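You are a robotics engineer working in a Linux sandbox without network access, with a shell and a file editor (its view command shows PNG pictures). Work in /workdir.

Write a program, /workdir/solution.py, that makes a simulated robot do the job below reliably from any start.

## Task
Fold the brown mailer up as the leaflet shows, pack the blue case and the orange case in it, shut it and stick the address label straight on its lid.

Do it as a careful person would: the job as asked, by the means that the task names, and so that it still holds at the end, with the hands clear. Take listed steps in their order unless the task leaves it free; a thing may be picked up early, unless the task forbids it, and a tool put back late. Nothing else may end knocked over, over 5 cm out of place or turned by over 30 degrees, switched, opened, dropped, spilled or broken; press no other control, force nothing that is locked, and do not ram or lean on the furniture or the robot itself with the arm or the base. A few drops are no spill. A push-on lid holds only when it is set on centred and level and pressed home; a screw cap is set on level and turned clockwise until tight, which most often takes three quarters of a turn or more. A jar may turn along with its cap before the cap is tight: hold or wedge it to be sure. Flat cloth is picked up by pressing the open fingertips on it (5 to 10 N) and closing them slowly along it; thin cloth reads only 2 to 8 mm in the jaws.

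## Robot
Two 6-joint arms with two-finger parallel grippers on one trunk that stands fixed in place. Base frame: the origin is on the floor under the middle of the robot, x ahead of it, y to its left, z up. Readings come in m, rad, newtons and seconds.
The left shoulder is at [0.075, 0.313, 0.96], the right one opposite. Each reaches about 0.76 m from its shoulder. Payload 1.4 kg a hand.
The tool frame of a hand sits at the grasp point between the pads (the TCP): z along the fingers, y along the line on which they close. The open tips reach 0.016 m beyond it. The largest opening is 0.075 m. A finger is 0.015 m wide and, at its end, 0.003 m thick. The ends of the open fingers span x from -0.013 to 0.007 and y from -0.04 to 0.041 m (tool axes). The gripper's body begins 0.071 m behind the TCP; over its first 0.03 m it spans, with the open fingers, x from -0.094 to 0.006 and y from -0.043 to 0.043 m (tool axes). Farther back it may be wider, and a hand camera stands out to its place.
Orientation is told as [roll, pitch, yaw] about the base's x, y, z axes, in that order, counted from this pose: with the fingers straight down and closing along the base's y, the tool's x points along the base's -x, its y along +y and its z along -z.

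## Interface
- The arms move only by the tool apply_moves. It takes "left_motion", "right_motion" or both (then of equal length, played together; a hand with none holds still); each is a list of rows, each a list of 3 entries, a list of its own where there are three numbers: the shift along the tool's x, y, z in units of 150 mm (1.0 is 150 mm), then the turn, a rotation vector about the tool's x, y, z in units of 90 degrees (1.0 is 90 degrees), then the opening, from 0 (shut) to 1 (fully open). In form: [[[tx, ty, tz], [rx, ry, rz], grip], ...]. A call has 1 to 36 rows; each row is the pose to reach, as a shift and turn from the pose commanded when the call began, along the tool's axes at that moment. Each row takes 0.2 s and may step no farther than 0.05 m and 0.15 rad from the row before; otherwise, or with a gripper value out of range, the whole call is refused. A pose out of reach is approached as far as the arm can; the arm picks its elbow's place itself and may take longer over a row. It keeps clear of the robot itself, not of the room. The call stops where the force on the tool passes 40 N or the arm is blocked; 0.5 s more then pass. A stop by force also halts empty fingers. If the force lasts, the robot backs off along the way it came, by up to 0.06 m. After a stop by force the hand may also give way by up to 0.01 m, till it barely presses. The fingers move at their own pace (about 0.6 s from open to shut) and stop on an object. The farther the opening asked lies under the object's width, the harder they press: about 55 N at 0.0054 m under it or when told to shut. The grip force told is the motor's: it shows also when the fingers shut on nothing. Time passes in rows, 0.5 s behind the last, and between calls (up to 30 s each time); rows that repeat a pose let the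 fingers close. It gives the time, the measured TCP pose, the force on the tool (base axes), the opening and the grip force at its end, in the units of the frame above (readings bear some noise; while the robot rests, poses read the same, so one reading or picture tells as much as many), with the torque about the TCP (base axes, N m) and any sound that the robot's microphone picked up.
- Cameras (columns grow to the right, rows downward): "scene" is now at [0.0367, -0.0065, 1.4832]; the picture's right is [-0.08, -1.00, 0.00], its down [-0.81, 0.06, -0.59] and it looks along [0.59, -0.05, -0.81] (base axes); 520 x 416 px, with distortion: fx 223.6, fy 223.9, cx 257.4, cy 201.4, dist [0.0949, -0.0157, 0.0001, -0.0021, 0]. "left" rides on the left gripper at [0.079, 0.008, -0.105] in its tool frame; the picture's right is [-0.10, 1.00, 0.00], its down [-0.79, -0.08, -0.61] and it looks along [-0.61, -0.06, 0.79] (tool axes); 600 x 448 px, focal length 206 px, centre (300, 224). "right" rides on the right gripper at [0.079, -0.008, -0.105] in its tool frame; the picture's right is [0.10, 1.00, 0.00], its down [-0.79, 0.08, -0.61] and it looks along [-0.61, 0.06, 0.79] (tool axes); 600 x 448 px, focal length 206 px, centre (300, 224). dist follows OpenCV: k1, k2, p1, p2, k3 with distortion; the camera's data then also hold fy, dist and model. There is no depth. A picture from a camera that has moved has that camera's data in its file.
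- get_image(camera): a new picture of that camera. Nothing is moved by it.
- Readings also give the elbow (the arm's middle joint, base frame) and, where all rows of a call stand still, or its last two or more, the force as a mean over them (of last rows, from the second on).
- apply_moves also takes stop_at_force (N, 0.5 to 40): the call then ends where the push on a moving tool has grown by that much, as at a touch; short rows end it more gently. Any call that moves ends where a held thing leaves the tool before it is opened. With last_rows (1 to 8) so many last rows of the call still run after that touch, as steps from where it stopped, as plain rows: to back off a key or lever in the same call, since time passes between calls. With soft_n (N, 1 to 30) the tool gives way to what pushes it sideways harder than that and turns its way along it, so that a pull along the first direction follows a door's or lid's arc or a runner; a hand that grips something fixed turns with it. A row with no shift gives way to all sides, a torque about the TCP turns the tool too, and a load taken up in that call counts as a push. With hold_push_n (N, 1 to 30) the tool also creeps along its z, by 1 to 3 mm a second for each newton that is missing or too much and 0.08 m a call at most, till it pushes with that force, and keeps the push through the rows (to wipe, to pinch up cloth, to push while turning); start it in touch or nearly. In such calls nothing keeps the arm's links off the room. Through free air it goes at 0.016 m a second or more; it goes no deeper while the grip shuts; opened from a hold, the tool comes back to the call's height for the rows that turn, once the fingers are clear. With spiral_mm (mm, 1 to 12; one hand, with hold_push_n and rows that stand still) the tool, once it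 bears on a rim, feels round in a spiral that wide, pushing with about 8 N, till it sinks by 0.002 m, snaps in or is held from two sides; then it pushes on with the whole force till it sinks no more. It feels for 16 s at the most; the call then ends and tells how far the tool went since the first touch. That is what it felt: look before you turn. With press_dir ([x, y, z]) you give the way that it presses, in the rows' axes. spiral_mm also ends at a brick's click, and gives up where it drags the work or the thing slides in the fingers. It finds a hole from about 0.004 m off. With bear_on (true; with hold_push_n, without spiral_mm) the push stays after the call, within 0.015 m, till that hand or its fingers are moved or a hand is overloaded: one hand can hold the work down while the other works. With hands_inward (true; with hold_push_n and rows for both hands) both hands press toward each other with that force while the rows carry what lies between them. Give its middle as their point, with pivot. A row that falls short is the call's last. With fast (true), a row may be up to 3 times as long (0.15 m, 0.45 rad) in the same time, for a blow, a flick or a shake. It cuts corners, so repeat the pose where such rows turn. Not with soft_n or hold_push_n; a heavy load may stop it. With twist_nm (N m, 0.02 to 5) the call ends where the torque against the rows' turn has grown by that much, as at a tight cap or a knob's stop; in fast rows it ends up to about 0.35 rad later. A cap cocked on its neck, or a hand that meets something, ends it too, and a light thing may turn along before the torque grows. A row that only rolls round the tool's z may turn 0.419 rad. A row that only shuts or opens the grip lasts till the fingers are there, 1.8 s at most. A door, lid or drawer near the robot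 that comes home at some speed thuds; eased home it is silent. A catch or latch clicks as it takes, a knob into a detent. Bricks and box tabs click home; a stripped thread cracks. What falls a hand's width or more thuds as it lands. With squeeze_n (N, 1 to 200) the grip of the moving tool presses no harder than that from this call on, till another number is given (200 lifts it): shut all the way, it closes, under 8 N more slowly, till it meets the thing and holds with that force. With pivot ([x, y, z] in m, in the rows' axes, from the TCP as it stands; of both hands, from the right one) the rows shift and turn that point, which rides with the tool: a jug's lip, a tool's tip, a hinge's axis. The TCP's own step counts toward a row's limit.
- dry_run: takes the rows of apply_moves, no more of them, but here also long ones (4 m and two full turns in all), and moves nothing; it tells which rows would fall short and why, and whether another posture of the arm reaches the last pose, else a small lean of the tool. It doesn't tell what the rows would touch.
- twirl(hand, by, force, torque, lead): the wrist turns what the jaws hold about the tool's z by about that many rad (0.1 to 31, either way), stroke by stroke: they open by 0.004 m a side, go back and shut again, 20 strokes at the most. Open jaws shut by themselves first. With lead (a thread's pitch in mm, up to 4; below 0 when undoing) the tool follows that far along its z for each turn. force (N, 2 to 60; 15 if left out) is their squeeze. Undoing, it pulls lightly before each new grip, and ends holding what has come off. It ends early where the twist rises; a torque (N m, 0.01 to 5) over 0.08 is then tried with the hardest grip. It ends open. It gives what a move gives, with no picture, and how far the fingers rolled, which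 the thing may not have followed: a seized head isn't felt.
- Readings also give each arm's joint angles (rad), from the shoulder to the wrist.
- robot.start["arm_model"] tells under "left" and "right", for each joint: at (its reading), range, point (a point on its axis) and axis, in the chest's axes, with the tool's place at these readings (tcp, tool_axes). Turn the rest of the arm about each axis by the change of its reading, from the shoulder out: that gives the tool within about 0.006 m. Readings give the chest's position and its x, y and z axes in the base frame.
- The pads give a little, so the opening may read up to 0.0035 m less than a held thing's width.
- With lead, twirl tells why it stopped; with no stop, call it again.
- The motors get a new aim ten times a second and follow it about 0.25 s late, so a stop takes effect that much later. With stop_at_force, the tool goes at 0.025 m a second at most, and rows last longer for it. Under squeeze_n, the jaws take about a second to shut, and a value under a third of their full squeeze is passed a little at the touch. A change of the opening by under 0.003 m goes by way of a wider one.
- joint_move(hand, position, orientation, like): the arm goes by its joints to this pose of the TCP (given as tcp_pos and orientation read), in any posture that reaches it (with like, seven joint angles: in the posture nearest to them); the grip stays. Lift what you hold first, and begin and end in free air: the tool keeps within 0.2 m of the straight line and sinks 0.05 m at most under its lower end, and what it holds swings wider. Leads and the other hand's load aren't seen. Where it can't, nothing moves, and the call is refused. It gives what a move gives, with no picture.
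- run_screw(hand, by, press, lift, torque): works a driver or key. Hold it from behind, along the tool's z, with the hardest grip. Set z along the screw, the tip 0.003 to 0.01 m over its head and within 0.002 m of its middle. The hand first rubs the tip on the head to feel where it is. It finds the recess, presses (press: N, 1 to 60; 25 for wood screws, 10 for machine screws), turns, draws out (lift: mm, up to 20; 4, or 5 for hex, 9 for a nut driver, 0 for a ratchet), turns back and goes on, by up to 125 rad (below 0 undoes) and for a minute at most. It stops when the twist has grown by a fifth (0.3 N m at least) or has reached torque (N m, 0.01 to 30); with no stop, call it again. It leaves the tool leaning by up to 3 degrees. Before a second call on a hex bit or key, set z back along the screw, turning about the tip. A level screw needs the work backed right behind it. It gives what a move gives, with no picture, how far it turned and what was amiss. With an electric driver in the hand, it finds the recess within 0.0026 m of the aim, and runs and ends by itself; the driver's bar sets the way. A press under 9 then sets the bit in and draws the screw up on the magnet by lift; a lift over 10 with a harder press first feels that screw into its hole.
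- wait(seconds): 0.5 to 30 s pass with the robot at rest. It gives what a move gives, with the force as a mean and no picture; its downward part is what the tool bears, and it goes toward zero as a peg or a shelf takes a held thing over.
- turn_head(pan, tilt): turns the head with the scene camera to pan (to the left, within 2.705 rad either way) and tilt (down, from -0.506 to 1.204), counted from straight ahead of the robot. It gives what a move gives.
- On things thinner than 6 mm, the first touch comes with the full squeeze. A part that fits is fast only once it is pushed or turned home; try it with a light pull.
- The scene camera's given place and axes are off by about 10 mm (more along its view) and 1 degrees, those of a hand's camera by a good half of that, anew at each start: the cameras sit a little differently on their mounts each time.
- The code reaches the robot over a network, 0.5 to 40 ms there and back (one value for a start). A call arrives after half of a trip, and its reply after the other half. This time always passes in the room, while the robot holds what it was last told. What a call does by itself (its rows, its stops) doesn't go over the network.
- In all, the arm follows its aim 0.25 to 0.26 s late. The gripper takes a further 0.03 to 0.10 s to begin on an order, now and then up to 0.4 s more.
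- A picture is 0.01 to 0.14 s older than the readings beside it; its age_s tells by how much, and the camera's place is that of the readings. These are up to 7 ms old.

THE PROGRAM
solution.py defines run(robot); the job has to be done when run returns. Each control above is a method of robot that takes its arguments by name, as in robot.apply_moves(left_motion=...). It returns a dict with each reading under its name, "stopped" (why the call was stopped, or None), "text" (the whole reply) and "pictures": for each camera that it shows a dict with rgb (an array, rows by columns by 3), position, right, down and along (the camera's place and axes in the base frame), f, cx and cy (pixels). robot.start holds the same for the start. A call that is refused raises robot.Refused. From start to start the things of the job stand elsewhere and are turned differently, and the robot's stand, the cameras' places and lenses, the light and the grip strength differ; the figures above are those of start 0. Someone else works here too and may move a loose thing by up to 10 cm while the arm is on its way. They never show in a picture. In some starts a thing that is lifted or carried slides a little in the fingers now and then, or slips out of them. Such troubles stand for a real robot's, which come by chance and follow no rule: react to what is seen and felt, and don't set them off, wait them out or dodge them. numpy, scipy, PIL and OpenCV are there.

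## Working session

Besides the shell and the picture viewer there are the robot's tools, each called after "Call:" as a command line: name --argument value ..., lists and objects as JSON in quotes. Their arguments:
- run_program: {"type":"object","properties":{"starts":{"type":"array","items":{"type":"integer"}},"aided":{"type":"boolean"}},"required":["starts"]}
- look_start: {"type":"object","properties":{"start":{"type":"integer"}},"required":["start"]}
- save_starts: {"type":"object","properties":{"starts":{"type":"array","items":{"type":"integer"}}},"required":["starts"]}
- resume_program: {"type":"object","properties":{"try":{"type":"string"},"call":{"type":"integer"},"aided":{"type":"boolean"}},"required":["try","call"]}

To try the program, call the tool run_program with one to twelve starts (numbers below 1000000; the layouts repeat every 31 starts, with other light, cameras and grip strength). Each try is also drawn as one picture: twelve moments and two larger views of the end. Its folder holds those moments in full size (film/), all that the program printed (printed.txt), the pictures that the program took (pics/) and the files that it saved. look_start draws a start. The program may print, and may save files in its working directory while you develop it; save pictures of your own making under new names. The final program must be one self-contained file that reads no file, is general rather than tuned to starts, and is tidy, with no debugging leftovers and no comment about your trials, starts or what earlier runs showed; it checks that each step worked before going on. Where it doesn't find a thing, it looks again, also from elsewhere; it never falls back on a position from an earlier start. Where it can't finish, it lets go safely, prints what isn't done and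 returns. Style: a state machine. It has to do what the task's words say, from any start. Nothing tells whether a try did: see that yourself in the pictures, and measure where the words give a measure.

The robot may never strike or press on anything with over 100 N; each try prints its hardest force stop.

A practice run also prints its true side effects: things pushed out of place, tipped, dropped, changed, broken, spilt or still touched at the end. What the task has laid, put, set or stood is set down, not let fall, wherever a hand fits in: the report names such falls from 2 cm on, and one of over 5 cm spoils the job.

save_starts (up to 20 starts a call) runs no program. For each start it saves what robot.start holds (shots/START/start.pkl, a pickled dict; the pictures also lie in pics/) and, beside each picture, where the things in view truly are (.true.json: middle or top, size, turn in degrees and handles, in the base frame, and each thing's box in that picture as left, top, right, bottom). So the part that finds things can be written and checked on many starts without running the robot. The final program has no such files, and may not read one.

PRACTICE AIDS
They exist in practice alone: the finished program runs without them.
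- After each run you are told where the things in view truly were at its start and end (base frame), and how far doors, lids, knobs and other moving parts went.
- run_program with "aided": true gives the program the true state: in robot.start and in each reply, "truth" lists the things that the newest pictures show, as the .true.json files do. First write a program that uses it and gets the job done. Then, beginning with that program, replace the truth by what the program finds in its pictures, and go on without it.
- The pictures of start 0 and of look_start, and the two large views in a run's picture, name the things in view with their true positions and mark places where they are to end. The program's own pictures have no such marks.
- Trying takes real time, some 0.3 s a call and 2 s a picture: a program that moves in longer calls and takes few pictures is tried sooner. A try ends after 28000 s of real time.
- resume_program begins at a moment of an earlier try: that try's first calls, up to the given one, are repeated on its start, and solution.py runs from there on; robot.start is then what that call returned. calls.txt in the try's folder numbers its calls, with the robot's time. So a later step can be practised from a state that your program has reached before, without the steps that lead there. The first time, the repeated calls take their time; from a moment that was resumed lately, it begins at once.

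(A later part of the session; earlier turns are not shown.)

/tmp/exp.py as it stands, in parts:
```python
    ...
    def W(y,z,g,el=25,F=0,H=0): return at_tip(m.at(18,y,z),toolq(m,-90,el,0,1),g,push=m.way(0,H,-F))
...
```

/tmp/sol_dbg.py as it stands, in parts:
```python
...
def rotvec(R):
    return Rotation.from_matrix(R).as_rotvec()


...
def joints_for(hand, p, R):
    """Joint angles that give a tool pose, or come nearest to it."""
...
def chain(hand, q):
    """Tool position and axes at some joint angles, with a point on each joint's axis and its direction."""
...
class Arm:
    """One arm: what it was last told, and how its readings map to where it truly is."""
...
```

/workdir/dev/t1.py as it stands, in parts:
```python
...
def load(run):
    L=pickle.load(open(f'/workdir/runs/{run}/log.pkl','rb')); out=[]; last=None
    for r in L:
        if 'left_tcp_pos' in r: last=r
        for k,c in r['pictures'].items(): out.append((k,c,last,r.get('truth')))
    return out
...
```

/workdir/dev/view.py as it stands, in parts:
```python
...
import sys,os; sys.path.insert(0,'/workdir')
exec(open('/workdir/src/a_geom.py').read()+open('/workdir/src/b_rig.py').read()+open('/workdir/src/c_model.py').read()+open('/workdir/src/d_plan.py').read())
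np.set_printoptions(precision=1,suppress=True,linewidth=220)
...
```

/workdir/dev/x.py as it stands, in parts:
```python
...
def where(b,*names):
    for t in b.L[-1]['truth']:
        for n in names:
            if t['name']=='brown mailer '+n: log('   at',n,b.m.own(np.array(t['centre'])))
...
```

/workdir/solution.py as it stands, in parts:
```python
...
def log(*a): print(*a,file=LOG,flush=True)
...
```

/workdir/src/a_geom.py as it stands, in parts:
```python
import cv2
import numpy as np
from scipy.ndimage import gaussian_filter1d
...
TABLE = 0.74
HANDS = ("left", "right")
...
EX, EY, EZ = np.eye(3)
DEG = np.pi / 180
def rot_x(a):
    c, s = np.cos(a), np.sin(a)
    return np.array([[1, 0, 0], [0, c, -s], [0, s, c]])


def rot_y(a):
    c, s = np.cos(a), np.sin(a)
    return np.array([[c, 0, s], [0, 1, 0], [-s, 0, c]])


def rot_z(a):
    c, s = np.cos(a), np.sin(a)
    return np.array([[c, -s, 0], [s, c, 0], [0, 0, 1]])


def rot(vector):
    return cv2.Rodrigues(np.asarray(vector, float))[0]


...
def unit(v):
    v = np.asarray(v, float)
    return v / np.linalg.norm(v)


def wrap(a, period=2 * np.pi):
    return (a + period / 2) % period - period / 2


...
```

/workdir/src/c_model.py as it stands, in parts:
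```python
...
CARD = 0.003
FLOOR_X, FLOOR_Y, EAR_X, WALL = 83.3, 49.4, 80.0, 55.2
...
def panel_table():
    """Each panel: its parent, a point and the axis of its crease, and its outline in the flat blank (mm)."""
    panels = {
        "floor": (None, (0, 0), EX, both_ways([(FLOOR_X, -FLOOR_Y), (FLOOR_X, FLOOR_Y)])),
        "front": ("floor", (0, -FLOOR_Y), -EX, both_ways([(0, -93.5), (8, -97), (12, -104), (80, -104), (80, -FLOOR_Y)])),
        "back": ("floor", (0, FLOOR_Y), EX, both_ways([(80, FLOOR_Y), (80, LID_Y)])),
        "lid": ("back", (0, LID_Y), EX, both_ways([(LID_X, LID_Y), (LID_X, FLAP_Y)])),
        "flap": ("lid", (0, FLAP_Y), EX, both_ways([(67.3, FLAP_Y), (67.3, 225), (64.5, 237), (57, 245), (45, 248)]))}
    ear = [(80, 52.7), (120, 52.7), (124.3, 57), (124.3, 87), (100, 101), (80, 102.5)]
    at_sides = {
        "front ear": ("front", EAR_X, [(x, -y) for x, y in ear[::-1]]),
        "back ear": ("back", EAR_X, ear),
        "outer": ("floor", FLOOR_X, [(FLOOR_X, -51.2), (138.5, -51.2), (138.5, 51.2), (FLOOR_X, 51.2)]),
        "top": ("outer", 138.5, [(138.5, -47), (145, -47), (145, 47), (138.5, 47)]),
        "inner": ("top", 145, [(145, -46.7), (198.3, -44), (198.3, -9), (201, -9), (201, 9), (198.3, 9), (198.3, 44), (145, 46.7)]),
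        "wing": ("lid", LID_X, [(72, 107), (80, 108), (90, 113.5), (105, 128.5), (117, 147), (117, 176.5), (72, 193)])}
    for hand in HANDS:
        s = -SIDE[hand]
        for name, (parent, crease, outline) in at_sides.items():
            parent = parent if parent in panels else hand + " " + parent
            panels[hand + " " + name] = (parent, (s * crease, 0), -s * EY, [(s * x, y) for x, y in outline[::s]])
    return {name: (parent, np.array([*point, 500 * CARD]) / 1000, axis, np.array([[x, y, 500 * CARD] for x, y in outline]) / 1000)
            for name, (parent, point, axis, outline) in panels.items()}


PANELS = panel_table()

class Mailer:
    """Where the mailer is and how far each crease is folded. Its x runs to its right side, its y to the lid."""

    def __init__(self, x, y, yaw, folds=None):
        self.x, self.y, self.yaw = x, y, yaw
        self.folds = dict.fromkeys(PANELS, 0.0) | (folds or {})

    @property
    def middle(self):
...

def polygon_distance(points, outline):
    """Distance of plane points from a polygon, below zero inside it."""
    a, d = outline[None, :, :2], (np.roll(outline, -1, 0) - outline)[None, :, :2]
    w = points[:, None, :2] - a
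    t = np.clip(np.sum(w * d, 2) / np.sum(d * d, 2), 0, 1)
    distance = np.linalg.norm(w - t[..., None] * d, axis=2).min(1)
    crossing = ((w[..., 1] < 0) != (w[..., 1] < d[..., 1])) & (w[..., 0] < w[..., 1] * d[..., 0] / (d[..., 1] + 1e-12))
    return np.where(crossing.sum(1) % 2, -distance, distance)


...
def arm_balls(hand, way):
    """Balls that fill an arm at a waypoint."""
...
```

View /workdir/my/a.png

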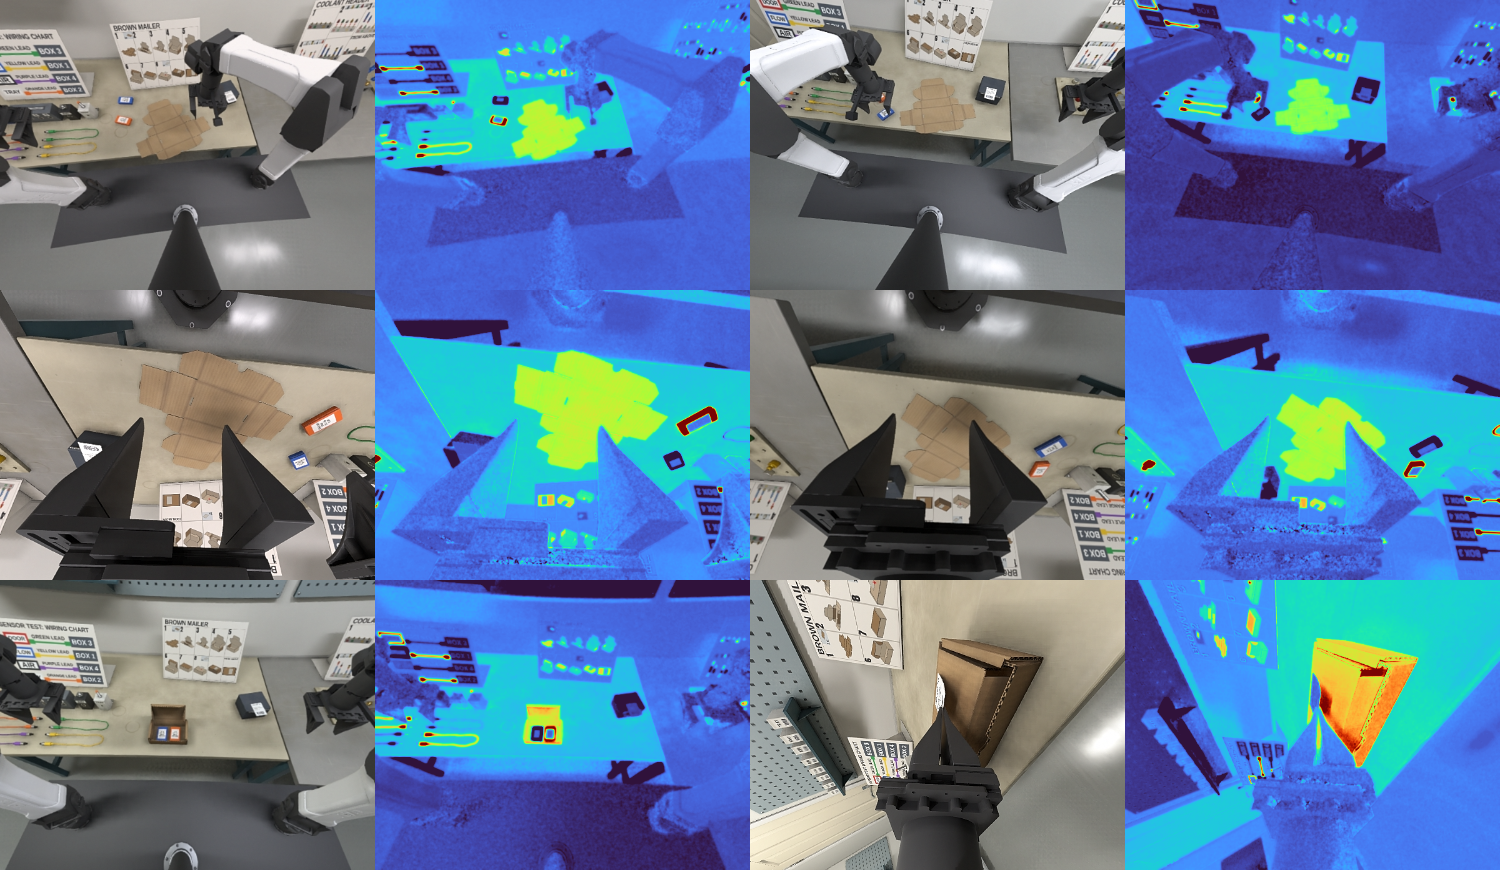

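```bash
cd /workdir; mkdir -p old; cp -r src old/src1; cp solution.py old/exp_label.py; cat dev/t1.py dev/t3.py | head -70; python - <<'EOF'
import pickle,numpy as np,sys
sys.path.insert(0,'src')
import a_geom as G
np.set_printoptions(precision=2,suppress=True,linewidth=200)
L=pickle.load(open('runs/008_start13/log.pkl','rb'))
print(len(L),sum('pictures' in r and bool(r['pictures']) for r in L))
for r in L:
    for k in r.get('pictures',{}):
        if k=='left': print(k,np.array(r[k+'_tcp_pos']),np.degrees(r[k+'_orientation']).round(),r[k+'_finger_gap'])
EOF
python - <<'EOF'
import pickle,numpy as np
np.set_printoptions(precision=2,suppress=True,linewidth=200)
for s in range(31):
    d=pickle.load(open(f'/workdir/shots/{s}/start.pkl','rb')); print(s,np.array(d['left_tcp_pos']),np.array(d['right_tcp_pos']),end=' | ' if s%3!=2 else '\n')
EOF
```

```text
import sys; sys.path.insert(0,'/workdir/dev')
from base0 import *
def load(run):
    L=pickle.load(open(f'/workdir/runs/{run}/log.pkl','rb')); out=[]; last=None
    for r in L:
        if 'left_tcp_pos' in r: last=r
        for k,c in r['pictures'].items(): out.append((k,c,last,r.get('truth')))
    return out
def true_pose(truths):
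    T={}
    for tr in truths:
        for t in tr or []: T[t['name'][13:]]=t if t['name'].startswith('brown') else T.get(t['name'][13:])
    return T
def morth(c,m,x0,x1,y0,y1,res):
    X,Y=np.meshgrid(np.arange(x0,x1,res),np.arange(y1,y0,-res))
    a=np.radians(m[2]); W=np.stack([m[0]+np.cos(a)*X-np.sin(a)*Y,m[1]+np.sin(a)*X+np.cos(a)*Y,np.full_like(X,0.743)],-1)
    uv=project(c,W).astype(np.float32); return cv2.remap(c['rgb'][...,::-1],uv[...,0],uv[...,1],cv2.INTER_CUBIC)
if __name__=='__main__':
    P=load('008_start13')
    o=[cv2.putText(morth(c,(0.431,-0.007,-88),-0.23,0.23,-0.14,0.28,0.002),str(i)+k[0],(3,18),0,0.6,(0,255,0),2) for i,(k,c,_,_) in enumerate(P)][:42]
    cv2.imwrite('/workdir/my/a.png',np.vstack([np.hstack(o[i:i+7]) for i in range(0,42,7)]))
from t2 import *
from scipy.optimize import least_squares
def fk(h,q,flex=None):
    s=SIDE[h]; R=Rz(-s*q[0]); p=np.array([0.06,0.3*s,0.96])+R@[0.02,0,0]; ax=[(-s*np.array([0,0,1.]),np.array([0.06,0.3*s,0.96]))]
    ax.append((R[:,1],p)); R=R@Ry(q[1]); p=p+R@[0,0,0.264]
    ax.append((R[:,1],p)); R=R@Ry(q[2]-np.pi/2); p=p+R@[0.245,0,0.06]
    ax.append((R[:,1],p)); R=R@Ry(q[3]-np.pi/2); p=p+R@[0,0,-0.074]
    ax.append((s*R[:,0],p)); R=R@Rx(s*(q[4]-np.pi/2)); ax.append((s*R[:,2],p)); R=R@Rz(s*q[5])@DOWN
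    return p+R@[0.044,0,0.1663],R,ax
def data(run,h):
    D=[]
    for k,c,c2,r,fr,n,md in pickle.load(open(f'/workdir/my/fit_{run}.pkl','rb')):
        if k==h and fr>0.8 and n>130:
            p,R=np.array(r[h+'_tcp_pos']),R_of(r[h+'_orientation'])
            q=ik(h,p,R); Rc=R.T@cam_R(c); pc=R.T@(c['position']-p)
            Rt=cam_R(c2)@Rc.T; pt=c2['position']-Rt@pc
            D.append((q,p,R,pt,Rt,r))
    return D
if __name__=='__main__':
  for run in RUNS:
    for k,c,c2,r,fr,n,md in pickle.load(open(f'/workdir/my/fit_{run}.pkl','rb')):
        if k=='scene': print('scene',fr,n,project(c,[*RUNS[run][:2],0.743])-project(c2,[*RUNS[run][:2],0.743]))
    for h in SIDE:
        D=data(run,h)
        if run=='008_start13':
            for q,p,R,pt,Rt,r in D: print(q.round(2),((pt-p)*1000).round(1),np.degrees(rv(R.T@Rt)).round(1))
        def res(x):
            o=[]
            for q,p,R,pt,Rt,r in D:
                pp,RR,_=fk(h,q+x[:6]); pp=pp+RR@x[6:9]; RR=RR@ex(x[9:12])
                o+=[(pp-pt)*1000,np.degrees(rv(RR@Rt.T))*2]
            return np.r_[np.concatenate(o),x[:6]/0.1,x[6:9]/0.01,x[9:12]/0.02]
        x=least_squares(res,np.zeros(12)).x; r=res(x)[:-12].reshape(-1,6)
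        print(run,h,len(D),np.degrees(x[:6]).round(1),(x[6:9]*1000).round(1),np.degrees(x[9:]).round(1),'rms',r[:,:3].std(0).round(1),(r[:,3:].std(0)/2).round(2))
86 43
0 [0.23 0.49 1.02] [ 0.27 -0.05  0.96] | 1 [0.32 0.24 0.98] [ 0.27 -0.06  0.98] | 2 [0.32 0.23 0.96] [ 0.32 -0.1   0.96]
3 [0.32 0.09 0.96] [ 0.3  -0.14  1.  ] | 4 [0.36 0.35 0.96] [ 0.27 -0.05  0.96] | 5 [0.3  0.15 0.99] [ 0.25 -0.1   1.02]
6 [0.32 0.23 0.98] [ 0.27 -0.03  0.96] | 7 [0.32 0.23 0.95] [ 0.27 -0.04  0.95] | 8 [0.34 0.25 0.95] [ 0.27 -0.05  0.96]
9 [0.37 0.25 0.96] [ 0.27 -0.01  0.95] | 10 [0.32 0.24 1.  ] [ 0.27 -0.04  1.  ] | 11 [0.3  0.26 0.96] [ 0.32 -0.08  0.96]
12 [0.29 0.16 1.  ] [ 0.26 -0.09  0.99] | 13 [0.29 0.16 0.98] [ 0.31 -0.13  0.96] | 14 [0.28 0.18 1.01] [ 0.31 -0.12  0.96]
15 [0.31 0.24 0.96] [ 0.36 -0.47  0.95] | 16 [0.34 0.19 0.96] [ 0.32 -0.11  0.96] | 17 [0.31 0.12 0.96] [ 0.35 -0.18  0.96]
18 [0.31 0.25 1.02] [ 0.27 -0.03  0.96] | 19 [0.32 0.11 0.96] [ 0.3  -0.14  1.  ] | 20 [0.31 0.24 0.95] [ 0.26 -0.08  0.99]
21 [0.29 0.26 0.96] [ 0.27 -0.02  0.96] | 22 [0.26 0.09 1.02] [ 0.31 -0.14  1.  ] | 23 [0.35 0.19 0.96] [ 0.27 -0.06  0.98]
24 [0.27 0.29 1.  ] [ 0.27 -0.02  0.96] | 25 [0.32 0.32 0.99] [ 0.27 -0.01  0.95] | 26 [0.24 0.49 1.  ] [ 0.31 -0.12  0.98]
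27 [0.33 0.21 0.98] [ 0.27 -0.06  1.  ] | 28 [0.34 0.19 0.95] [ 0.27 -0.06  0.98] | 29 [0.32 0.23 1.02] [ 0.27 -0.02  0.96]
30 [0.35 0.18 0.96] [ 0.31 -0.13  0.99] | Traceback (most recent call last):
  File "<stdin>", line 9, in <module>
KeyError: 'left_tcp_pos'
```

```bash
cd /workdir; python - <<'EOF'
s=open('src/c_model.py').read()
a=s.index('class Mailer:'); b=s.index('def polygon_distance')
new='''class Thing:
    """Something on the table: its place in metres, its turns and folds in degrees. Its own points are in millimetres."""

    def __init__(self, **state):
        self.state = state
        self.middle = np.array([self["x"], self["y"], TABLE + self["z"]])
        self.R = rot_z(self["yaw"] * DEG) @ rot_y(self["roll"] * DEG) @ rot_x(self["pitch"] * DEG)

    def __getitem__(self, name):
        return self.state.get(name, 0.0)

    def but(self, changes=None, **more):
        return type(self)(**self.state | (changes or {}) | more)

    def at(self, x, y, z):
        return self.middle + self.way(x, y, z) / 1000

    def way(self, x, y, z):
        return self.R @ np.array([x, y, z], float)

    def own(self, point):
        return (point - self.middle) @ self.R * 1000

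    def placed(self, own, point, yaw):
        """The thing turned to a yaw, with one of its own points at a point of the table."""
        x, y = np.array(point[:2]) - rot_z(yaw * DEG)[:2, :2] @ own / 1000
        return self.but(x=x, y=y, yaw=yaw)

    def toward(self, other, t):
        return self.but(x=self["x"] + (other["x"] - self["x"]) * t, y=self["y"] + (other["y"] - self["y"]) * t,
                        yaw=self["yaw"] + wrap(other["yaw"] - self["yaw"], 360) * t)


class Block(Thing):
    """A box that stands on its middle point."""
    SIZE = np.zeros(3)

    def slabs(self):
        """The plates that it is made of: their axes, origin, outline in their middle plane and thickness."""
        corners = np.array([(1, -1, 1), (1, 1, 1), (-1, 1, 1), (-1, -1, 1)]) * self.SIZE / 2
        return [(self.R, self.middle, corners, self.SIZE[2])]

    def distance(self, points):
        out = abs((points - self.middle) @ self.R - [0, 0, self.SIZE[2] / 2]) - self.SIZE / 2
        return np.linalg.norm(np.maximum(out, 0), axis=1) + np.minimum(out.max(1), 0)


class Case(Block):
    SIZE = np.array([0.044, 0.078, 0.017])


class Feeder(Block):
    SIZE = np.array([0.12, 0.118, 0.075])


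class Label(Block):
    SIZE = np.array([0.05, 0.07, 0.0004])


class Mailer(Thing):
    """The blank with its folds. Its x runs to its right side, its y to the lid. "plate" lifts the floor off the back wall."""

    @cached_property
    def frames(self):
        """For each panel the turn and shift that take it from the flat blank to its place in the room."""
        frames = {None: (self.R, self.middle)}
        for name, (parent, point, axis, _) in PANELS.items():
            R, t = frames[parent]
            angle = self[name] + (self["plate"] if name in ("floor", "back") else 0)
            turn = rot(axis * angle * DEG)
            frames[name] = R @ turn, t + R @ (point - turn @ point)
        del frames[None]
        return frames

    def slabs(self):
        return [(R, t, PANELS[name][3], CARD) for name, (R, t) in self.frames.items()]

    def on(self, panel, x, y, z=1.5):
        """Where a point of the flat blank is now, and the axes of its panel."""
        R, t = self.frames[panel]
        return R @ [x, y, z] / 1000 + t, R


'''
s=s[:a]+new+s[b:]
s=s.replace('"floor": (None, (0, 0), EX,','"floor": (None, (0, FLOOR_Y), -EX,')
open('src/c_model.py','w').write(s)
s=open('src/a_geom.py').read()
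s=s.replace('import cv2\n','from functools import cached_property\n\nimport cv2\n',1)
open('src/a_geom.py','w').write(s)
EOF
cat > src/e_see.py <<'EOF'


# ---------------------------------------------------------------- finding things in pictures

TINTS = {"card": (1, 0.12), "orange": (1, 0.75), "blue": (-1, -0.6), "slate": (-1, -0.17)}


class View:
    """A picture without its distortion, the place and axes of its camera, and what the arms hide in it."""

    def __init__(self, picture, p, R, warmth=None, arms=()):
        self.p, self.R, self.warmth = p, R, warmth
        self.focal = np.array([picture["f"], picture.get("fy", picture["f"])])
        self.centre = np.array([picture["cx"], picture["cy"]])
        self.rgb = np.float32(picture["rgb"])
        self.size = self.rgb.shape[1::-1]
        if "dist" in picture:
            K = np.array([[self.focal[0], 0, self.centre[0]], [0, self.focal[1], self.centre[1]], [0, 0, 1]])
            maps = cv2.initUndistortRectifyMap(K, np.array(picture["dist"], float), None, K, self.size, cv2.CV_32FC1)
            self.rgb = np.maximum(cv2.remap(self.rgb, *maps, cv2.INTER_CUBIC), 0)
        self.open = np.float32(self.rgb.max(2) > 0)
        for ball in arms:
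            depth = self.depth(ball[:3])
            if depth > ball[3] + 0.02:
                radius = (ball[3] + 0.002 + 0.012 * depth) * self.focal[0] * np.linalg.norm(ball[:3] - p) / depth ** 2
                cv2.circle(self.open, tuple(np.int32(self.project(ball[:3]))), int(radius + 1), 0, -1)

    def depth(self, points):
        return (points - self.p) @ self.R[:, 2]

    def project(self, points):
        own = (points - self.p) @ self.R
        return np.clip(own[..., :2] / np.maximum(own[..., 2:], 0.005) * self.focal + self.centre, -3000, 3000)

    @cached_property
    def colour(self):
        """How much more red than blue each pixel holds, how much green beside them, and how bright it is; as logarithms."""
        red, green, blue = cv2.split(np.log(cv2.GaussianBlur(self.rgb, (0, 0), 0.7) + 4))
        return red - blue, green - (red + blue) / 2, green

    def tint(self, name):
        """A picture that is above zero on things of a colour, and blends evenly across their edges."""
        red, _, blue = cv2.split(self.rgb + 4)
        if name == "white":
            return (blue - red * np.exp(0.08 - self.warmth) - 25 * (blue < 120)) * 0.5 + np.clip(blue - 130, -60, 0) * 0.5
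        sign, level = TINTS[name]
        return sign * (red * np.exp(-(self.warmth + level) / 2) - blue * np.exp((self.warmth + level) / 2))

    def outline(self, thing):
        """A mask of what a thing would cover."""
        mask = np.zeros(self.size[::-1], np.uint8)
        for R, t, outline, thickness in thing.slabs():
            faces = np.vstack([outline + EZ * thickness / 2, outline - EZ * thickness / 2]) @ R.T + t
            cv2.fillConvexPoly(mask, cv2.convexHull(np.int32(self.project(faces) * 16)), 1, cv2.LINE_8, 4)
        return mask


def sample(image, pixels):
    pixels = np.float32(pixels)
    rows = pixels.reshape(-1, pixels.shape[-2], 2)
    return cv2.remap(np.float32(image), rows[..., 0], rows[..., 1], cv2.INTER_LINEAR).reshape(pixels.shape[:-1])


def plan_grid(x, y, z, step):
    """Points of a level grid over two ranges."""
    X, Y = np.meshgrid(np.arange(*x, step), np.arange(*y, step), indexing="ij")
    return np.stack([X, Y, np.full_like(X, z)], -1)


def table_warmth(view):
    """The table's colour: the shade that is most common along with that of the card, which is a fixed step warmer."""
    pixels = view.project(plan_grid((0.25, 0.68), (-0.3, 0.35), TABLE, 0.004))
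    warmth, _, light = (sample(channel, pixels) for channel in view.colour)
    warmth = warmth[(sample(view.open, pixels) > 0.99) & (light > 4.3)]
    shades = np.arange(-0.1, 0.45, 0.01)
    share = [np.mean(abs(warmth - w) < 0.03) * (np.mean(abs(warmth - w - 0.235) < 0.04) + 0.02) for w in shades]
    return float(np.median(warmth[abs(warmth - shades[np.argmax(share)]) < 0.05]))


def search(view, thing, evidence, turns, x, y, height=0.0, step=0.004):
    """Try a thing at all places of two ranges and at some turns: the best one, and how well the evidence fills it."""
    reach = max(np.linalg.norm(outline @ R.T + t - thing.middle, axis=1).max() for R, t, outline, _ in thing.slabs()) + 0.03
    n = int(reach / step)
    grid = plan_grid((x[0] - n * step, x[1] + n * step), (y[0] - n * step, y[1] + n * step), TABLE + height, step)
    field = sample(evidence * view.open, view.project(grid))
    near = view.project(plan_grid((-n - 0.01, n), (-n - 0.01, n), 0, 1) * step + [thing["x"], thing["y"], TABLE + height])
    best = (-np.inf, thing, 0.0)
    for turn in turns:
        turned = thing.but(yaw=thing["yaw"] + turn)
        shape = sample(view.outline(turned), near)
        score = cv2.matchTemplate(field, shape, cv2.TM_CCORR)
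        i, j = np.unravel_index(score.argmax(), score.shape)
        if score[i, j] > best[0]:
            best = score[i, j], turned.but(x=grid[i + n, j + n, 0], y=grid[i + n, j + n, 1]), score[i, j] / max(shape.sum(), 1)
    return best[1:]


def rim_of(thing, step=0.004):
    """Points along the rims of a thing's plates: the plate's number, the point and the way that the rim runs there."""
    rim = []
    for i, (_, _, outline, _) in enumerate(thing.slabs()):
        for a, b in zip(outline, np.roll(outline, -1, 0)):
            n = int(np.linalg.norm(b - a) / step - 0.5)
            rim += [(i, *(a + (b - a) * (k + 1) / (n + 1)), *unit(b - a)) for k in range(n)]
    rim = np.array(rim)
    return np.int32(rim[:, 0]), rim[:, 1:4], rim[:, 4:]


def carried(slabs, index, points):
    """Points of plates, taken into the room."""
    R, t = (np.array([slab[k] for slab in slabs])[index] for k in (0, 1))
    return np.einsum("nij,nj->ni", R, points) + t


def skyline(view, thing, rim):
    """The rim points that a view should show against the background: plate, point, and the outward way in the picture."""
    slabs, (index, points, runs) = thing.slabs(), rim
    half = np.array([slab[3] / 2 for slab in slabs])[index, None] * EZ
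    here, ahead, above = (view.project(carried(slabs, index, points + d)) for d in (0, runs * 1e-3, half))
    normal = (ahead - here)[:, ::-1] * [1, -1]
    length = np.linalg.norm(normal, axis=1)
    normal = np.vstack([normal, -normal]) / (np.tile(length, 2)[:, None] + 1e-9)
    index, length = np.tile(index, 2), np.tile(length, 2)
    points = np.tile(points, (2, 1)) + np.tile(half, (2, 1)) * np.sign(np.sum(np.tile(above - here, (2, 1)) * normal, 1))[:, None]
    room = carried(slabs, index, points)
    probes = view.project(room)[:, None] + normal[:, None] * np.array([2.0, 3.5])[:, None]
    depth = view.depth(room)
    keep = (sample(view.outline(thing), probes).max(1) < 0.3) & (sample(view.open, probes).min(1) > 0.99)
    keep &= (depth > 0.04) & (length * depth > 0.25e-3 * view.focal[0])
    return index[keep], points[keep], normal[keep]


def edge_offsets(tint, view, pixels, normals, spans):
    """How far outward of some pixels a colour ends, and whether it does so clearly."""
    steps = np.arange(-int(spans.max()) - 4, int(spans.max()) + 4.1, 0.5)
    lines = pixels[:, None] + normals[:, None] * steps[:, None]
    profile, free = sample(tint, lines), sample(view.open, lines) > 0.99
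    level = gaussian_filter1d(profile, 1.5)
    fall = -gaussian_filter1d(profile, 2.0, order=1)
    crossing = (np.roll(level, 4, 1) > 0) & (np.roll(level, -4, 1) < 0) & np.roll(free, 5, 1) & np.roll(free, -5, 1)
    peak = crossing & (fall >= np.roll(fall, 1, 1)) & (fall > np.roll(fall, -1, 1)) & (fall > 0.8) & (abs(steps) <= spans[:, None])
    k = np.clip(np.argmax(peak * np.sqrt(abs(fall)) * np.exp(-(steps / spans[:, None]) ** 2), 1), 1, len(steps) - 2)
    rows = np.arange(len(k))
    a, b, c = fall[rows, k - 1], fall[rows, k], fall[rows, k + 1]
    return steps[k] + 0.25 * np.clip((a - c) / (a - 2 * b + c - 1e-9), -1, 1), peak[rows, k]


class Fit:
    """A thing laid onto its skyline in some views. free tells what may change in its state, and by about how much."""

    def __init__(self, thing, views, free, colour="card"):
        names, prior = list(free), np.array(list(free.values()), float)
        start, rim = np.array([thing[name] for name in names]), rim_of(thing)
        tints = [view.tint(colour) for view in views]
        shift, information = np.zeros(len(names)), np.eye(len(names))
        self.thing, self.count, self.share = thing, 0, 0.0
        for looseness in (1.0, 0.8, 0.55, 0.35, 0.2, 0.1, 0.05, 0.0):
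            rows = self._measure(views, tints, rim, names, prior, looseness)
            if not rows:
                break
            slopes, offsets, found, spans, pixel = (np.concatenate(part) for part in zip(*rows))
            move = np.zeros(len(names))
            for tightness in (0.5, 0.35, 0.25, 0.2, 0.2):
                miss = offsets - slopes @ move
                weight = found / (1 + (miss / np.maximum(spans * tightness, np.maximum(0.7 * pixel, 1.2e-3))) ** 2) ** 2
                weight = weight / np.maximum(spans * tightness, 0.003) ** 2
                information = slopes.T @ (slopes * weight[:, None]) + np.eye(len(names))
                move = np.linalg.solve(information, slopes.T @ (weight * offsets) - shift)
            shift = shift + move
            self.thing = thing.but(dict(zip(names, start + shift * prior)))
            agrees = found & (abs(offsets - slopes @ move) < np.maximum(pixel, 0.002))
            self.count, self.share = int(agrees.sum()), float(agrees.mean())
        self.spread = dict(zip(names, np.sqrt(np.diag(np.linalg.inv(information))) * prior))

    def _measure(self, views, tints, rim, names, prior, looseness):
        """For each skyline point, in metres across the view: how it moves with the state and where the edge is seen."""
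        thing, rows = self.thing, []
        nudged = [thing.but({name: thing[name] + 0.01 * size}).slabs() for name, size in zip(names, prior)]
        for view, tint in zip(views, tints):
            index, points, normals = skyline(view, thing, rim)
            if len(index):
                room = carried(thing.slabs(), index, points)
                pixels, pixel = view.project(room), view.depth(room) / view.focal[0]
                slopes = np.array([np.sum((view.project(carried(slabs, index, points)) - pixels) * normals, 1) for slabs in nudged]).T * 100
                spans = np.minimum(np.maximum(2.5, 0.003 / pixel) + 2 * looseness * np.linalg.norm(slopes, axis=1), 45)
                offsets, found = edge_offsets(tint, view, pixels, normals, spans)
                rows.append((slopes * pixel[:, None], offsets * pixel, found, spans * pixel, pixel))
        return rows
EOF
cat > dev/lib.py <<'EOF'
import sys,os,glob,pickle,json,time
exec(''.join(open(f).read() for f in sorted(glob.glob('/workdir/src/[a-y]_*.py'))))
np.set_printoptions(precision=1,suppress=True,linewidth=220)
def axes_of(c): return np.array([c['right'],c['down'],c['along']],float).T
def overlay(view,things,scale=1,crop=None):
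    im=cv2.resize(np.uint8(np.clip(view.rgb[...,::-1]*(0.55+0.45*view.open[...,None]),0,255)),None,fx=scale,fy=scale,interpolation=cv2.INTER_CUBIC); U=[]
    for t,col in things:
        i,p,n=skyline(view,t,rim_of(t)); u=(view.project(carried(t.slabs(),i,p))+.5)*scale-.5 if len(i) else []; U+=list(u)
        for q in u: cv2.circle(im,tuple(np.int32(q*8)),5,col,-1,cv2.LINE_AA,3)
    if crop and U:
        U=np.array(U); c=(U.min(0)+U.max(0))/2; s=max(np.ptp(U[:,0])/crop[0],np.ptp(U[:,1])/crop[1])*1.25; s=max(s,.6)
        im=cv2.warpAffine(im,np.array([[1/s,0,crop[0]/2-c[0]/s],[0,1/s,crop[1]/2-c[1]/s]]),crop,flags=cv2.INTER_AREA)
    elif crop: im=cv2.resize(im,crop)
    return im
def sheet(ims,n=5,f='/workdir/my/a.png',names=None):
    ims=[i.copy() for i in ims]
    for i,t in zip(ims,names or []): cv2.putText(i,str(t),(3,14),0,.45,(0,255,0),1)
    while len(ims)%n: ims.append(ims[0]*0)
    cv2.imwrite(f,np.vstack([np.hstack(ims[i:i+n]) for i in range(0,len(ims),n)]))
EOF
cat > /tmp/t.py <<'EOF'
exec(open('/workdir/dev/lib.py').read())
ims=[];names=[]
for s in range(31):
    d=pickle.load(open(f'/workdir/shots/{s}/start.pkl','rb')); c=d['pictures']['scene']
    T={t['name']:t for f in glob.glob(f'/workdir/shots/{s}/pics/*.true.json') for t in json.load(open(f))['things']}; t=T['brown mailer']
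    B=np.vstack([arm_balls(h,Arm(h,d).goal) for h in HANDS]); t0=time.time()
    v=View(c,c['position'],axes_of(c),arms=B); v.warmth=table_warmth(v); w=v.colour[0]-v.warmth
    m,fill=search(v,Mailer(x=.42,y=0),np.where((w>.12)&(w<.7),1,-1),range(0,360,6),(.2,.65),(-.3,.3),step=.005); t1=time.time()
    f=Fit(m,[v],dict(x=.006,y=.006,yaw=3,z=.015)); m=f.thing
    print(s,'%.2f fill %.2f n %d sh %.2f'%(v.warmth,fill,f.count,f.share),'err',(m.middle-[*t['centre'][:2],.74])*1000,'%.1f'%wrap(m['yaw']-t['yaw'],360),'t %.2f %.2f'%(t1-t0,time.time()-t1))
    if s<15: ims.append(overlay(v,[(m,(0,0,255))],3,(300,260))); names.append(s)
sheet(ims,names=names)
EOF
python /tmp/t.py
```

```text
0 0.13 fill 0.28 n 114 sh 0.91 err [ -6.3 -29.2 -13.7] -0.3 t 0.26 0.06
1 0.14 fill 0.56 n 164 sh 0.92 err [  7.    8.  -14.5] -0.9 t 0.22 0.08
2 0.24 fill 0.83 n 202 sh 0.98 err [-0.2  2.5 -7.7] -0.0 t 0.19 0.07
3 0.30 fill 0.63 n 112 sh 0.74 err [-6.1 25.6  4.5] 0.9 t 0.19 0.06
4 0.21 fill 0.63 n 154 sh 0.87 err [  6.2 -11.3   3. ] 0.3 t 0.21 0.04
5 0.17 fill 0.59 n 117 sh 0.88 err [ 0.3 -1.5  9.9] -0.0 t 0.20 0.06
6 0.16 fill 0.65 n 145 sh 0.95 err [ 4.5 15.5 35. ] 0.8 t 0.20 0.06
7 0.08 fill 0.55 n 141 sh 0.95 err [ 5.2 -0.5 -4.2] -0.3 t 0.20 0.06
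8 0.16 fill 0.67 n 166 sh 0.92 err [2.5 7.9 8.3] -0.6 t 0.21 0.06
9 0.15 fill 0.43 n 153 sh 0.96 err [ 1.8  6.1 -8.8] -0.3 t 0.22 0.06
10 0.12 fill 0.52 n 172 sh 0.91 err [4.2 2.3 8. ] 0.1 t 0.25 0.08
11 0.26 fill 0.94 n 222 sh 0.88 err [-5.8 -1.3 18.9] -0.7 t 0.24 0.05
12 0.27 fill 0.52 n 111 sh 0.83 err [21.7 -0.2  3.7] 1.3 t 0.27 0.07
13 0.16 fill 0.80 n 160 sh 0.96 err [ 8.5  2.7 28.8] -1.6 t 0.28 0.07
14 0.12 fill 0.80 n 204 sh 1.00 err [-0.   5.  -2.6] 0.3 t 0.27 0.07
15 0.14 fill 0.91 n 268 sh 0.94 err [-5.5 12.   6.9] -1.5 t 0.27 0.08
16 0.18 fill 0.76 n 162 sh 0.82 err [-12.9 -15.6  -0.4] -0.0 t 0.28 0.07
17 0.20 fill 0.80 n 185 sh 0.94 err [-1.1 18.9 28.1] 0.3 t 0.25 0.07
18 0.26 fill 0.40 n 122 sh 0.96 err [-3.6  7.9 -4.6] 0.4 t 0.25 0.07
19 0.14 fill 0.87 n 156 sh 0.85 err [-9.8 -5.4  7.1] 0.3 t 0.28 0.07
20 0.22 fill 0.64 n 168 sh 0.99 err [-1.6 -4.4  2.3] -0.4 t 0.27 0.06
21 0.15 fill 0.60 n 199 sh 0.93 err [ 6.3 10.3 -0.5] -0.3 t 0.28 0.06
22 0.18 fill 0.58 n 109 sh 0.83 err [ 1.8  8.6 11.5] 0.2 t 0.21 0.06
23 0.16 fill 0.34 n 134 sh 0.84 err [-14.    1.6   5. ] 0.7 t 0.21 0.07
24 0.10 fill 0.70 n 165 sh 0.90 err [-15.4   0.4   9.2] 0.4 t 0.28 0.07
25 0.12 fill 0.45 n 159 sh 0.88 err [-3.4 -8.6 10.6] 0.6 t 0.24 0.06
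26 0.20 fill 0.89 n 240 sh 0.94 err [-12.7   2.1   4. ] 0.2 t 0.26 0.05
27 0.14 fill 0.77 n 161 sh 0.95 err [-18.4  -4.9  16. ] 0.2 t 0.28 0.07
28 0.24 fill 0.55 n 155 sh 0.92 err [  9.5 -11.2   4.8] 0.2 t 0.23 0.06
29 0.12 fill 0.67 n 143 sh 0.93 err [-8.3 18.  24.6] 1.2 t 0.25 0.07
30 0.19 fill 0.71 n 206 sh 1.00 err [ 11.5  14.  -25. ] 0.4 t 0.20 0.05
```

View /workdir/my/a.png

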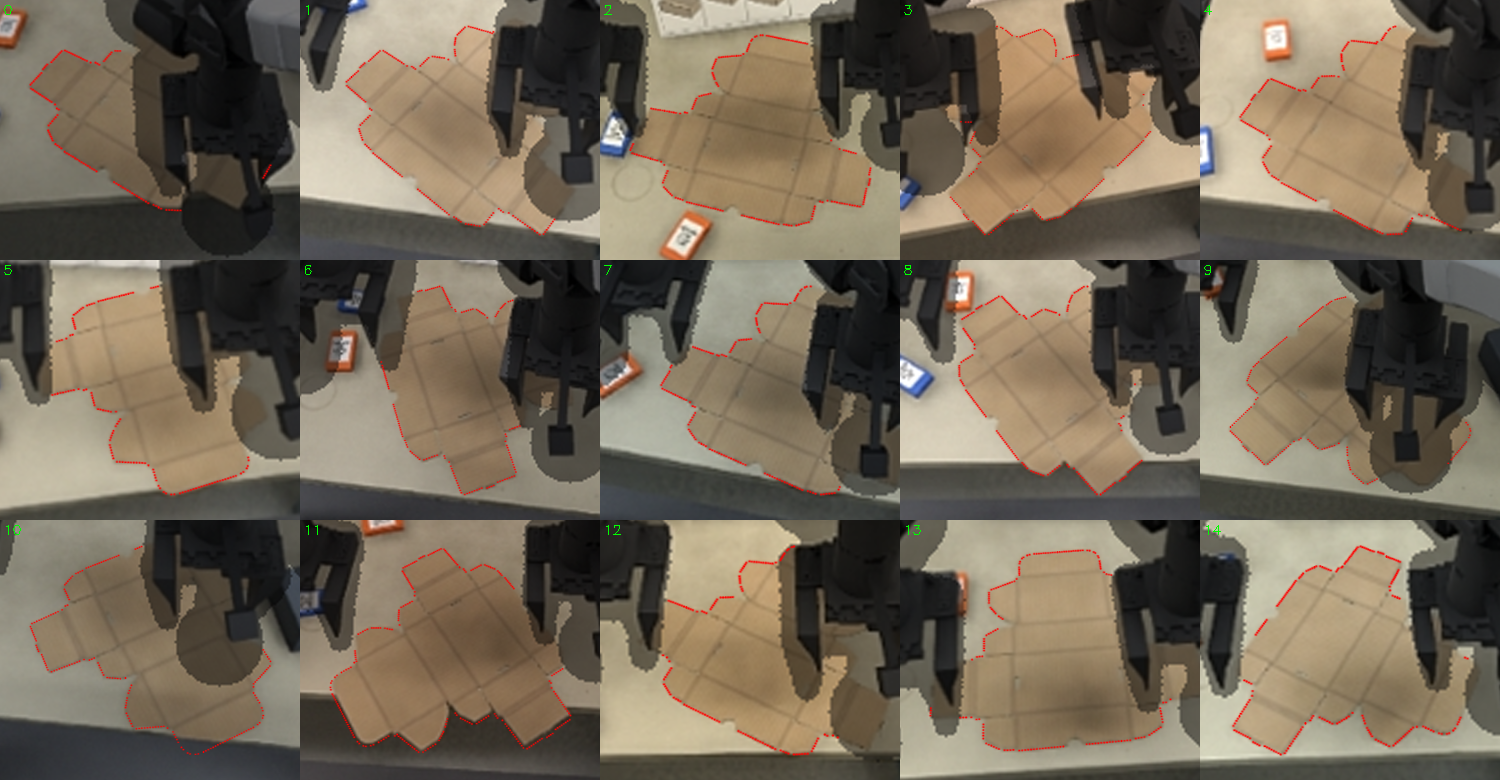

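```bash
cd /workdir; cat > /tmp/t.py <<'EOF'
exec(open('/workdir/dev/lib.py').read())
RUNS={'008_start13':(0.431,-0.007,-88),'008_start26':(0.340,0.022,-70),'008_start7':(0.357,0.062,-103)}
OUT={}
for run,(x,y,a) in RUNS.items():
    L=pickle.load(open(f'/workdir/runs/{run}/log.pkl','rb')); M=Mailer(x=x,y=y,yaw=a); W={}; o=[]; t0=time.time()
    for r in L:
        if 'left_tcp_pos' in r: last=r
        for k,c in r['pictures'].items():
            A={h:Arm(h,last) for h in HANDS}
            v=View(c,c['position'],axes_of(c),W.get(k),arms=np.vstack([arm_balls(h,A[h].goal) for h in HANDS]))
            if k not in W: W[k]=v.warmth=table_warmth(v)
            w=v.colour[0]-v.warmth; m,fill=search(v,M,np.where((w>.12)&(w<.7),1,-1),range(-8,9,4),(x-.06,x+.06),(y-.06,y+.06),step=.005)
            f=Fit(m,[v],dict(x=.008,y=.008,yaw=2,z=.012,roll=3,pitch=3)); f=Fit(f.thing,[v],dict(x=.003,y=.003,yaw=1,z=.004,roll=1.5,pitch=1.5))
            Q=M.R@f.thing.R.T; pc,Rc=M.middle+Q@(v.p-f.thing.middle),Q@v.R
            if k!='scene':
                p,R=A[k].read; Rt=Rc@(R.T@v.R).T; pt=pc-Rt@R.T@(v.p-p)
                OUT.setdefault((run,k),[]).append((joints_for(k,p,R),pt,Rt,f.count,f.share,np.array(list(f.spread.values())),last[k+'_finger_gap']))
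            o.append('%s%d/%.2f'%(k[0],f.count,f.share))
    print(run,W,' '.join(o),time.time()-t0)
pickle.dump(OUT,open('/workdir/my/sight.pkl','wb'))
for d in OUT['008_start13','left']: print(np.degrees(d[0]).round(),d[3],d[5]*[1e3,1e3,1,1e3,1,1],d[6])
EOF
python /tmp/t.py; cat > /tmp/u.py <<'EOF'
exec(open('/workdir/dev/lib.py').read())
np.set_printoptions(precision=2)
OUT=pickle.load(open('/workdir/my/sight.pkl','rb'))
def tau(h,q):
    p,R,P,A=chain(h,q); C=[((P[1]+P[2])/2,1.0,2),((P[2]+P[3])/2,.8,3),(P[3],.4,3),(P[4],.4,4),(p-R[:,2]*.11-R[:,0]*.04,.8,6)]
    return np.array([sum(m*9.8*A[j]@np.cross(c-P[j],-EZ) for c,m,n in C if j<n) for j in range(6)])
for mode in (0,1,2):
  for (run,h),D in OUT.items():
    D=[d for d in D if d[3]>100 and d[4]>.75]; T=[tau(h,d[0]) for d in D]
    def res(x):
        o=[]
        for (q,pt,Rt,*_),t in zip(D,T):
            p,R=chain(h,q+x[:6]+x[15:21]*t*(mode>0)+x[21:27]*np.tanh(t/.1)*(mode>1))[:2]; p=p+x[6:9]+R@x[9:12]; R=R@rot(x[12:15]); e=rotvec(R@Rt.T)
            o+=[(p-pt+np.cross(e,[0,0,.74-pt[2]]))*1000,np.degrees(e)*3]
        return np.r_[np.concatenate(o),x[:6]/[.03,.03,.03,.07,.03,.03],x[6:9]/0.005,x[9:12]/0.006,x[12:15]/0.012,x[15:21]/[1e-5,.01,.01,.05,.05,.05],x[21:]/[1e-5,1e-5,1e-5,.02,.02,.02]]
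    s=least_squares(res,np.zeros(27),loss='soft_l1',f_scale=1.5); x=s.x; r=s.fun[:6*len(D)].reshape(-1,6)
    print(mode,run[4:],h[0],len(D),'rms',r[:,:3].std(0),r[:,3:].std(0)/3,'off',np.degrees(x[:6]),x[6:9]*1e3,x[16:21]*1e3 if mode else '',x[24:]*1e3 if mode>1 else '')
EOF
python /tmp/u.py
```

```text
008_start13 {'scene': 0.16596420109272003, 'left': 0.24084390699863434, 'right': 0.2110992819070816} s285/1.00 l199/0.99 l244/0.98 l227/0.97 l204/1.00 l186/0.99 l187/0.99 s164/0.99 l41/0.35 l243/1.00 l211/0.95 l200/0.99 l156/1.00 l200/0.98 l189/0.99 l211/0.99 l200/0.98 l175/0.99 l188/0.96 l219/0.99 l188/1.00 l200/0.99 r220/0.97 r213/0.99 r176/1.00 r187/1.00 r195/0.99 r220/1.00 s219/0.98 r237/1.00 r215/0.96 r209/0.97 r209/1.00 r212/1.00 r214/1.00 r211/0.99 r220/0.96 r203/0.95 r202/0.98 r197/0.90 r221/0.97 r225/1.00 r212/1.00 8.651246309280396
008_start26 {'scene': 0.20002025365829468, 'left': 0.14802643656730652, 'right': 0.19992613792419434} s269/0.94 l182/0.98 l225/0.99 l220/0.96 l207/0.99 l161/0.99 l193/1.00 s227/0.95 l200/1.00 l198/1.00 l193/1.00 l191/0.99 l182/0.96 l204/0.98 l160/0.99 l140/0.99 l118/1.00 l231/1.00 l115/0.99 l138/0.99 l152/1.00 l207/0.99 r197/0.99 r198/1.00 r210/0.98 r141/0.97 r164/1.00 r157/1.00 s203/0.93 r203/1.00 r222/1.00 r205/1.00 r209/1.00 r216/0.99 r232/0.99 r194/1.00 r201/1.00 r188/1.00 r224/0.97 r162/1.00 r194/1.00 r201/1.00 r234/0.99 8.933350086212158
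008_start7 {'scene': 0.08592568337917328, 'left': 0.19165518879890442, 'right': 0.1968342363834381} s279/0.98 l180/0.99 l242/0.99 l218/0.95 l185/0.97 l175/0.99 l166/0.98 s254/0.98 l175/0.99 l193/0.99 l192/0.99 l190/1.00 l190/1.00 l209/1.00 l178/1.00 l177/0.98 l138/1.00 l230/1.00 l125/1.00 l178/0.99 l195/1.00 l210/1.00 r209/1.00 r197/1.00 r172/1.00 r159/1.00 r191/0.99 r164/0.98 s219/0.95 r183/0.99 r160/0.99 r181/0.99 r210/1.00 r188/0.99 r167/1.00 r187/0.96 r216/0.94 r145/1.00 r198/0.97 r150/1.00 r218/0.96 r209/1.00 r166/1.00 8.846650123596191
[33. 40. 83. 46. 97. 27.] 199 [0.3 0.8 0.2 0.6 0.3 0.2] 0.075
[38. 35. 81. 54. 93. 29.] 244 [0.3 0.8 0.2 0.6 0.3 0.3] 0.0001
[39. 48. 58. 73. 87. 19.] 227 [0.3 0.7 0.2 0.7 0.3 0.2] 0.0001
[37. 40. 71. 45. 93. 17.] 204 [0.6 1.  0.2 0.9 0.4 0.2] 0.0001
[28. 34. 99.  7. 69.  6.] 186 [1.  1.3 0.4 1.  0.4 0.2] 0.075
[ 36.  44.  75.  36.  82. -29.] 187 [0.9 1.1 0.3 0.8 0.3 0.3] 0.0001
[ 34.  72.  31.  68.  56. -28.] 41 [1.8 2.5 0.7 2.4 0.8 0.8] 0.0001
[ 19.  41.  82.  47.  58. -43.] 243 [0.4 0.6 0.2 0.4 0.2 0.2] 0.0001
[ 23.  28.  92.  47.  60. -21.] 211 [0.4 0.7 0.2 0.7 0.3 0.2] 0.0751
[24. 48. 59. 62. 80. 34.] 200 [0.3 0.7 0.1 0.8 0.3 0.3] 0.0
[13. 42. 90. 24. 58. 30.] 156 [0.8 0.9 0.3 1.5 0.4 0.3] 0.0
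[11. 54. 69. 51. 53. 62.] 200 [0.4 0.7 0.1 0.6 0.4 0.2] 0.0
[28. 39. 86. 45. 85. 66.] 189 [0.4 0.9 0.2 0.7 0.4 0.3] 0.0748
[ 27.  25. 107.  32.  83.  64.] 211 [0.4 0.9 0.2 0.7 0.4 0.2] 0.0002
[ 40.  26. 108.  21. 101.  84.] 200 [0.4 1.  0.3 0.6 0.3 0.2] 0.0002
[38. 27. 94. 23. 99. 60.] 175 [0.8 1.3 0.3 1.3 0.5 0.3] 0.0002
[ 39.  27. 107.  21. 102.  84.] 188 [0.4 1.1 0.3 0.7 0.4 0.2] 0.0752
[ 28.  24. 108.  32.  83.  64.] 219 [0.4 0.9 0.2 0.7 0.3 0.2] 0.0001
[28. 38. 86. 46. 86. 66.] 188 [0.4 1.  0.2 0.7 0.4 0.2] 0.0001
[11. 53. 69. 51. 53. 62.] 200 [0.4 0.7 0.1 0.6 0.4 0.2] 0.0001
0 start13 l 19 rms [3.02 0.99 1.98] [0.25 0.31 0.34] off [-0.81  0.13  0.74 -4.88 -1.2   0.79] [-16.53  -1.09   2.56]  
0 start13 r 20 rms [0.56 0.97 0.54] [0.18 0.13 0.19] off [ 0.59  0.32 -0.32 -0.2   1.27 -1.66] [-1.28  0.4  -0.27]  
0 start26 l 20 rms [0.93 1.07 0.72] [0.25 0.11 0.2 ] off [-0.03  0.27  0.21 -1.25  0.21 -0.46] [-2.4   0.81 -0.15]  
0 start26 r 20 rms [0.8  1.13 0.63] [0.19 0.19 0.22] off [ 0.27  0.4   0.   -2.82  1.86  1.49] [-9.76  2.45  2.5 ]  
0 start7 l 20 rms [0.7  1.05 0.78] [0.2  0.16 0.31] off [-0.38  0.17  0.54 -1.65 -0.19  1.2 ] [-4.87 -1.43  0.44]  
0 start7 r 20 rms [0.61 1.49 0.72] [0.17 0.21 0.25] off [ 0.29  0.52 -0.31 -2.46  1.07  0.42] [-7.32  1.45 -0.27]  
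1 start13 l 19 rms [3.01 1.05 2.01] [0.23 0.3  0.34] off [-0.82 -0.13  0.12 -5.09 -1.26  0.79] [-15.44  -1.94   3.13] [ 0.    4.19 -4.85  9.06 19.17] 
1 start13 r 20 rms [0.49 0.9  0.52] [0.2  0.07 0.19] off [ 0.62 -0.69 -0.27 -0.23  1.23 -1.61] [-0.26  0.47 -0.23] [ 0.93  1.16  5.7  13.01  7.27] 
1 start26 l 20 rms [0.61 0.83 0.51] [0.29 0.11 0.2 ] off [ 0.02 -1.76  0.75 -1.21  0.19 -0.4 ] [-0.25 -0.2  -2.66] [ 2.23  0.32 11.43  2.38  9.65] 
1 start26 r 20 rms [0.7  0.92 0.46] [0.23 0.13 0.22] off [ 0.37 -2.2   0.74 -2.62  1.92  1.58] [-6.24  4.82 -2.24] [ 2.35  1.18  0.54  9.33 12.55] 
1 start7 l 20 rms [0.51 0.83 0.5 ] [0.24 0.13 0.3 ] off [-0.37 -1.85  0.85 -1.87 -0.17  1.23] [-2.29 -2.78 -1.29] [ 2.2   2.51  3.75  3.91 13.53] 
1 start7 r 20 rms [0.56 1.28 0.65] [0.19 0.19 0.25] off [ 0.3  -1.6   0.1  -2.22  1.06  0.43] [-4.98  3.58 -4.8 ] [ 1.85  1.22  2.55  6.64 -2.48] 
2 start13 l 19 rms [2.98 1.03 2.  ] [0.23 0.29 0.33] off [-0.83 -0.2   0.18 -5.06 -1.27  0.86] [-15.4   -1.94   3.1 ] [ 0.13  3.77 -5.26 -4.26 11.06] [ 1.15  3.15 21.28]
2 start13 r 20 rms [0.48 0.89 0.52] [0.19 0.08 0.19] off [ 0.64 -0.76 -0.2  -0.2   1.23 -1.58] [-0.03  0.46 -0.26] [ 0.99  0.94  6.66 -3.31  3.07] [-0.5   3.13  4.96]
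2 start26 l 20 rms [0.6  0.83 0.5 ] [0.29 0.1  0.19] off [ 0.05 -1.68  0.67 -1.29  0.21 -0.35] [-0.13  0.08 -2.29] [ 2.14  0.6   7.12 -1.55  7.09] [ 2.48  0.92 12.12]
2 start26 r 20 rms [0.66 0.94 0.45] [0.21 0.12 0.21] off [ 0.4  -2.36  0.77 -2.25  1.96  1.62] [-5.88  4.7  -2.68] [ 2.58  0.78  5.33 -1.52  5.33] [-5.88  1.79  8.87]
2 start7 l 20 rms [0.54 0.73 0.5 ] [0.24 0.13 0.28] off [-0.33 -1.84  0.91 -2.   -0.14  1.3 ] [-1.96 -2.69 -0.9 ] [ 2.15  2.66 -1.97 15.29 10.15] [ 2.44 -2.81 18.9 ]
2 start7 r 20 rms [0.52 1.28 0.65] [0.19 0.19 0.26] off [ 0.3  -1.6   0.14 -2.38  1.05  0.42] [-4.99  3.68 -4.8 ] [ 1.82  1.23  0.38  3.73 -0.88] [ 3.51  0.51 -1.39]
```

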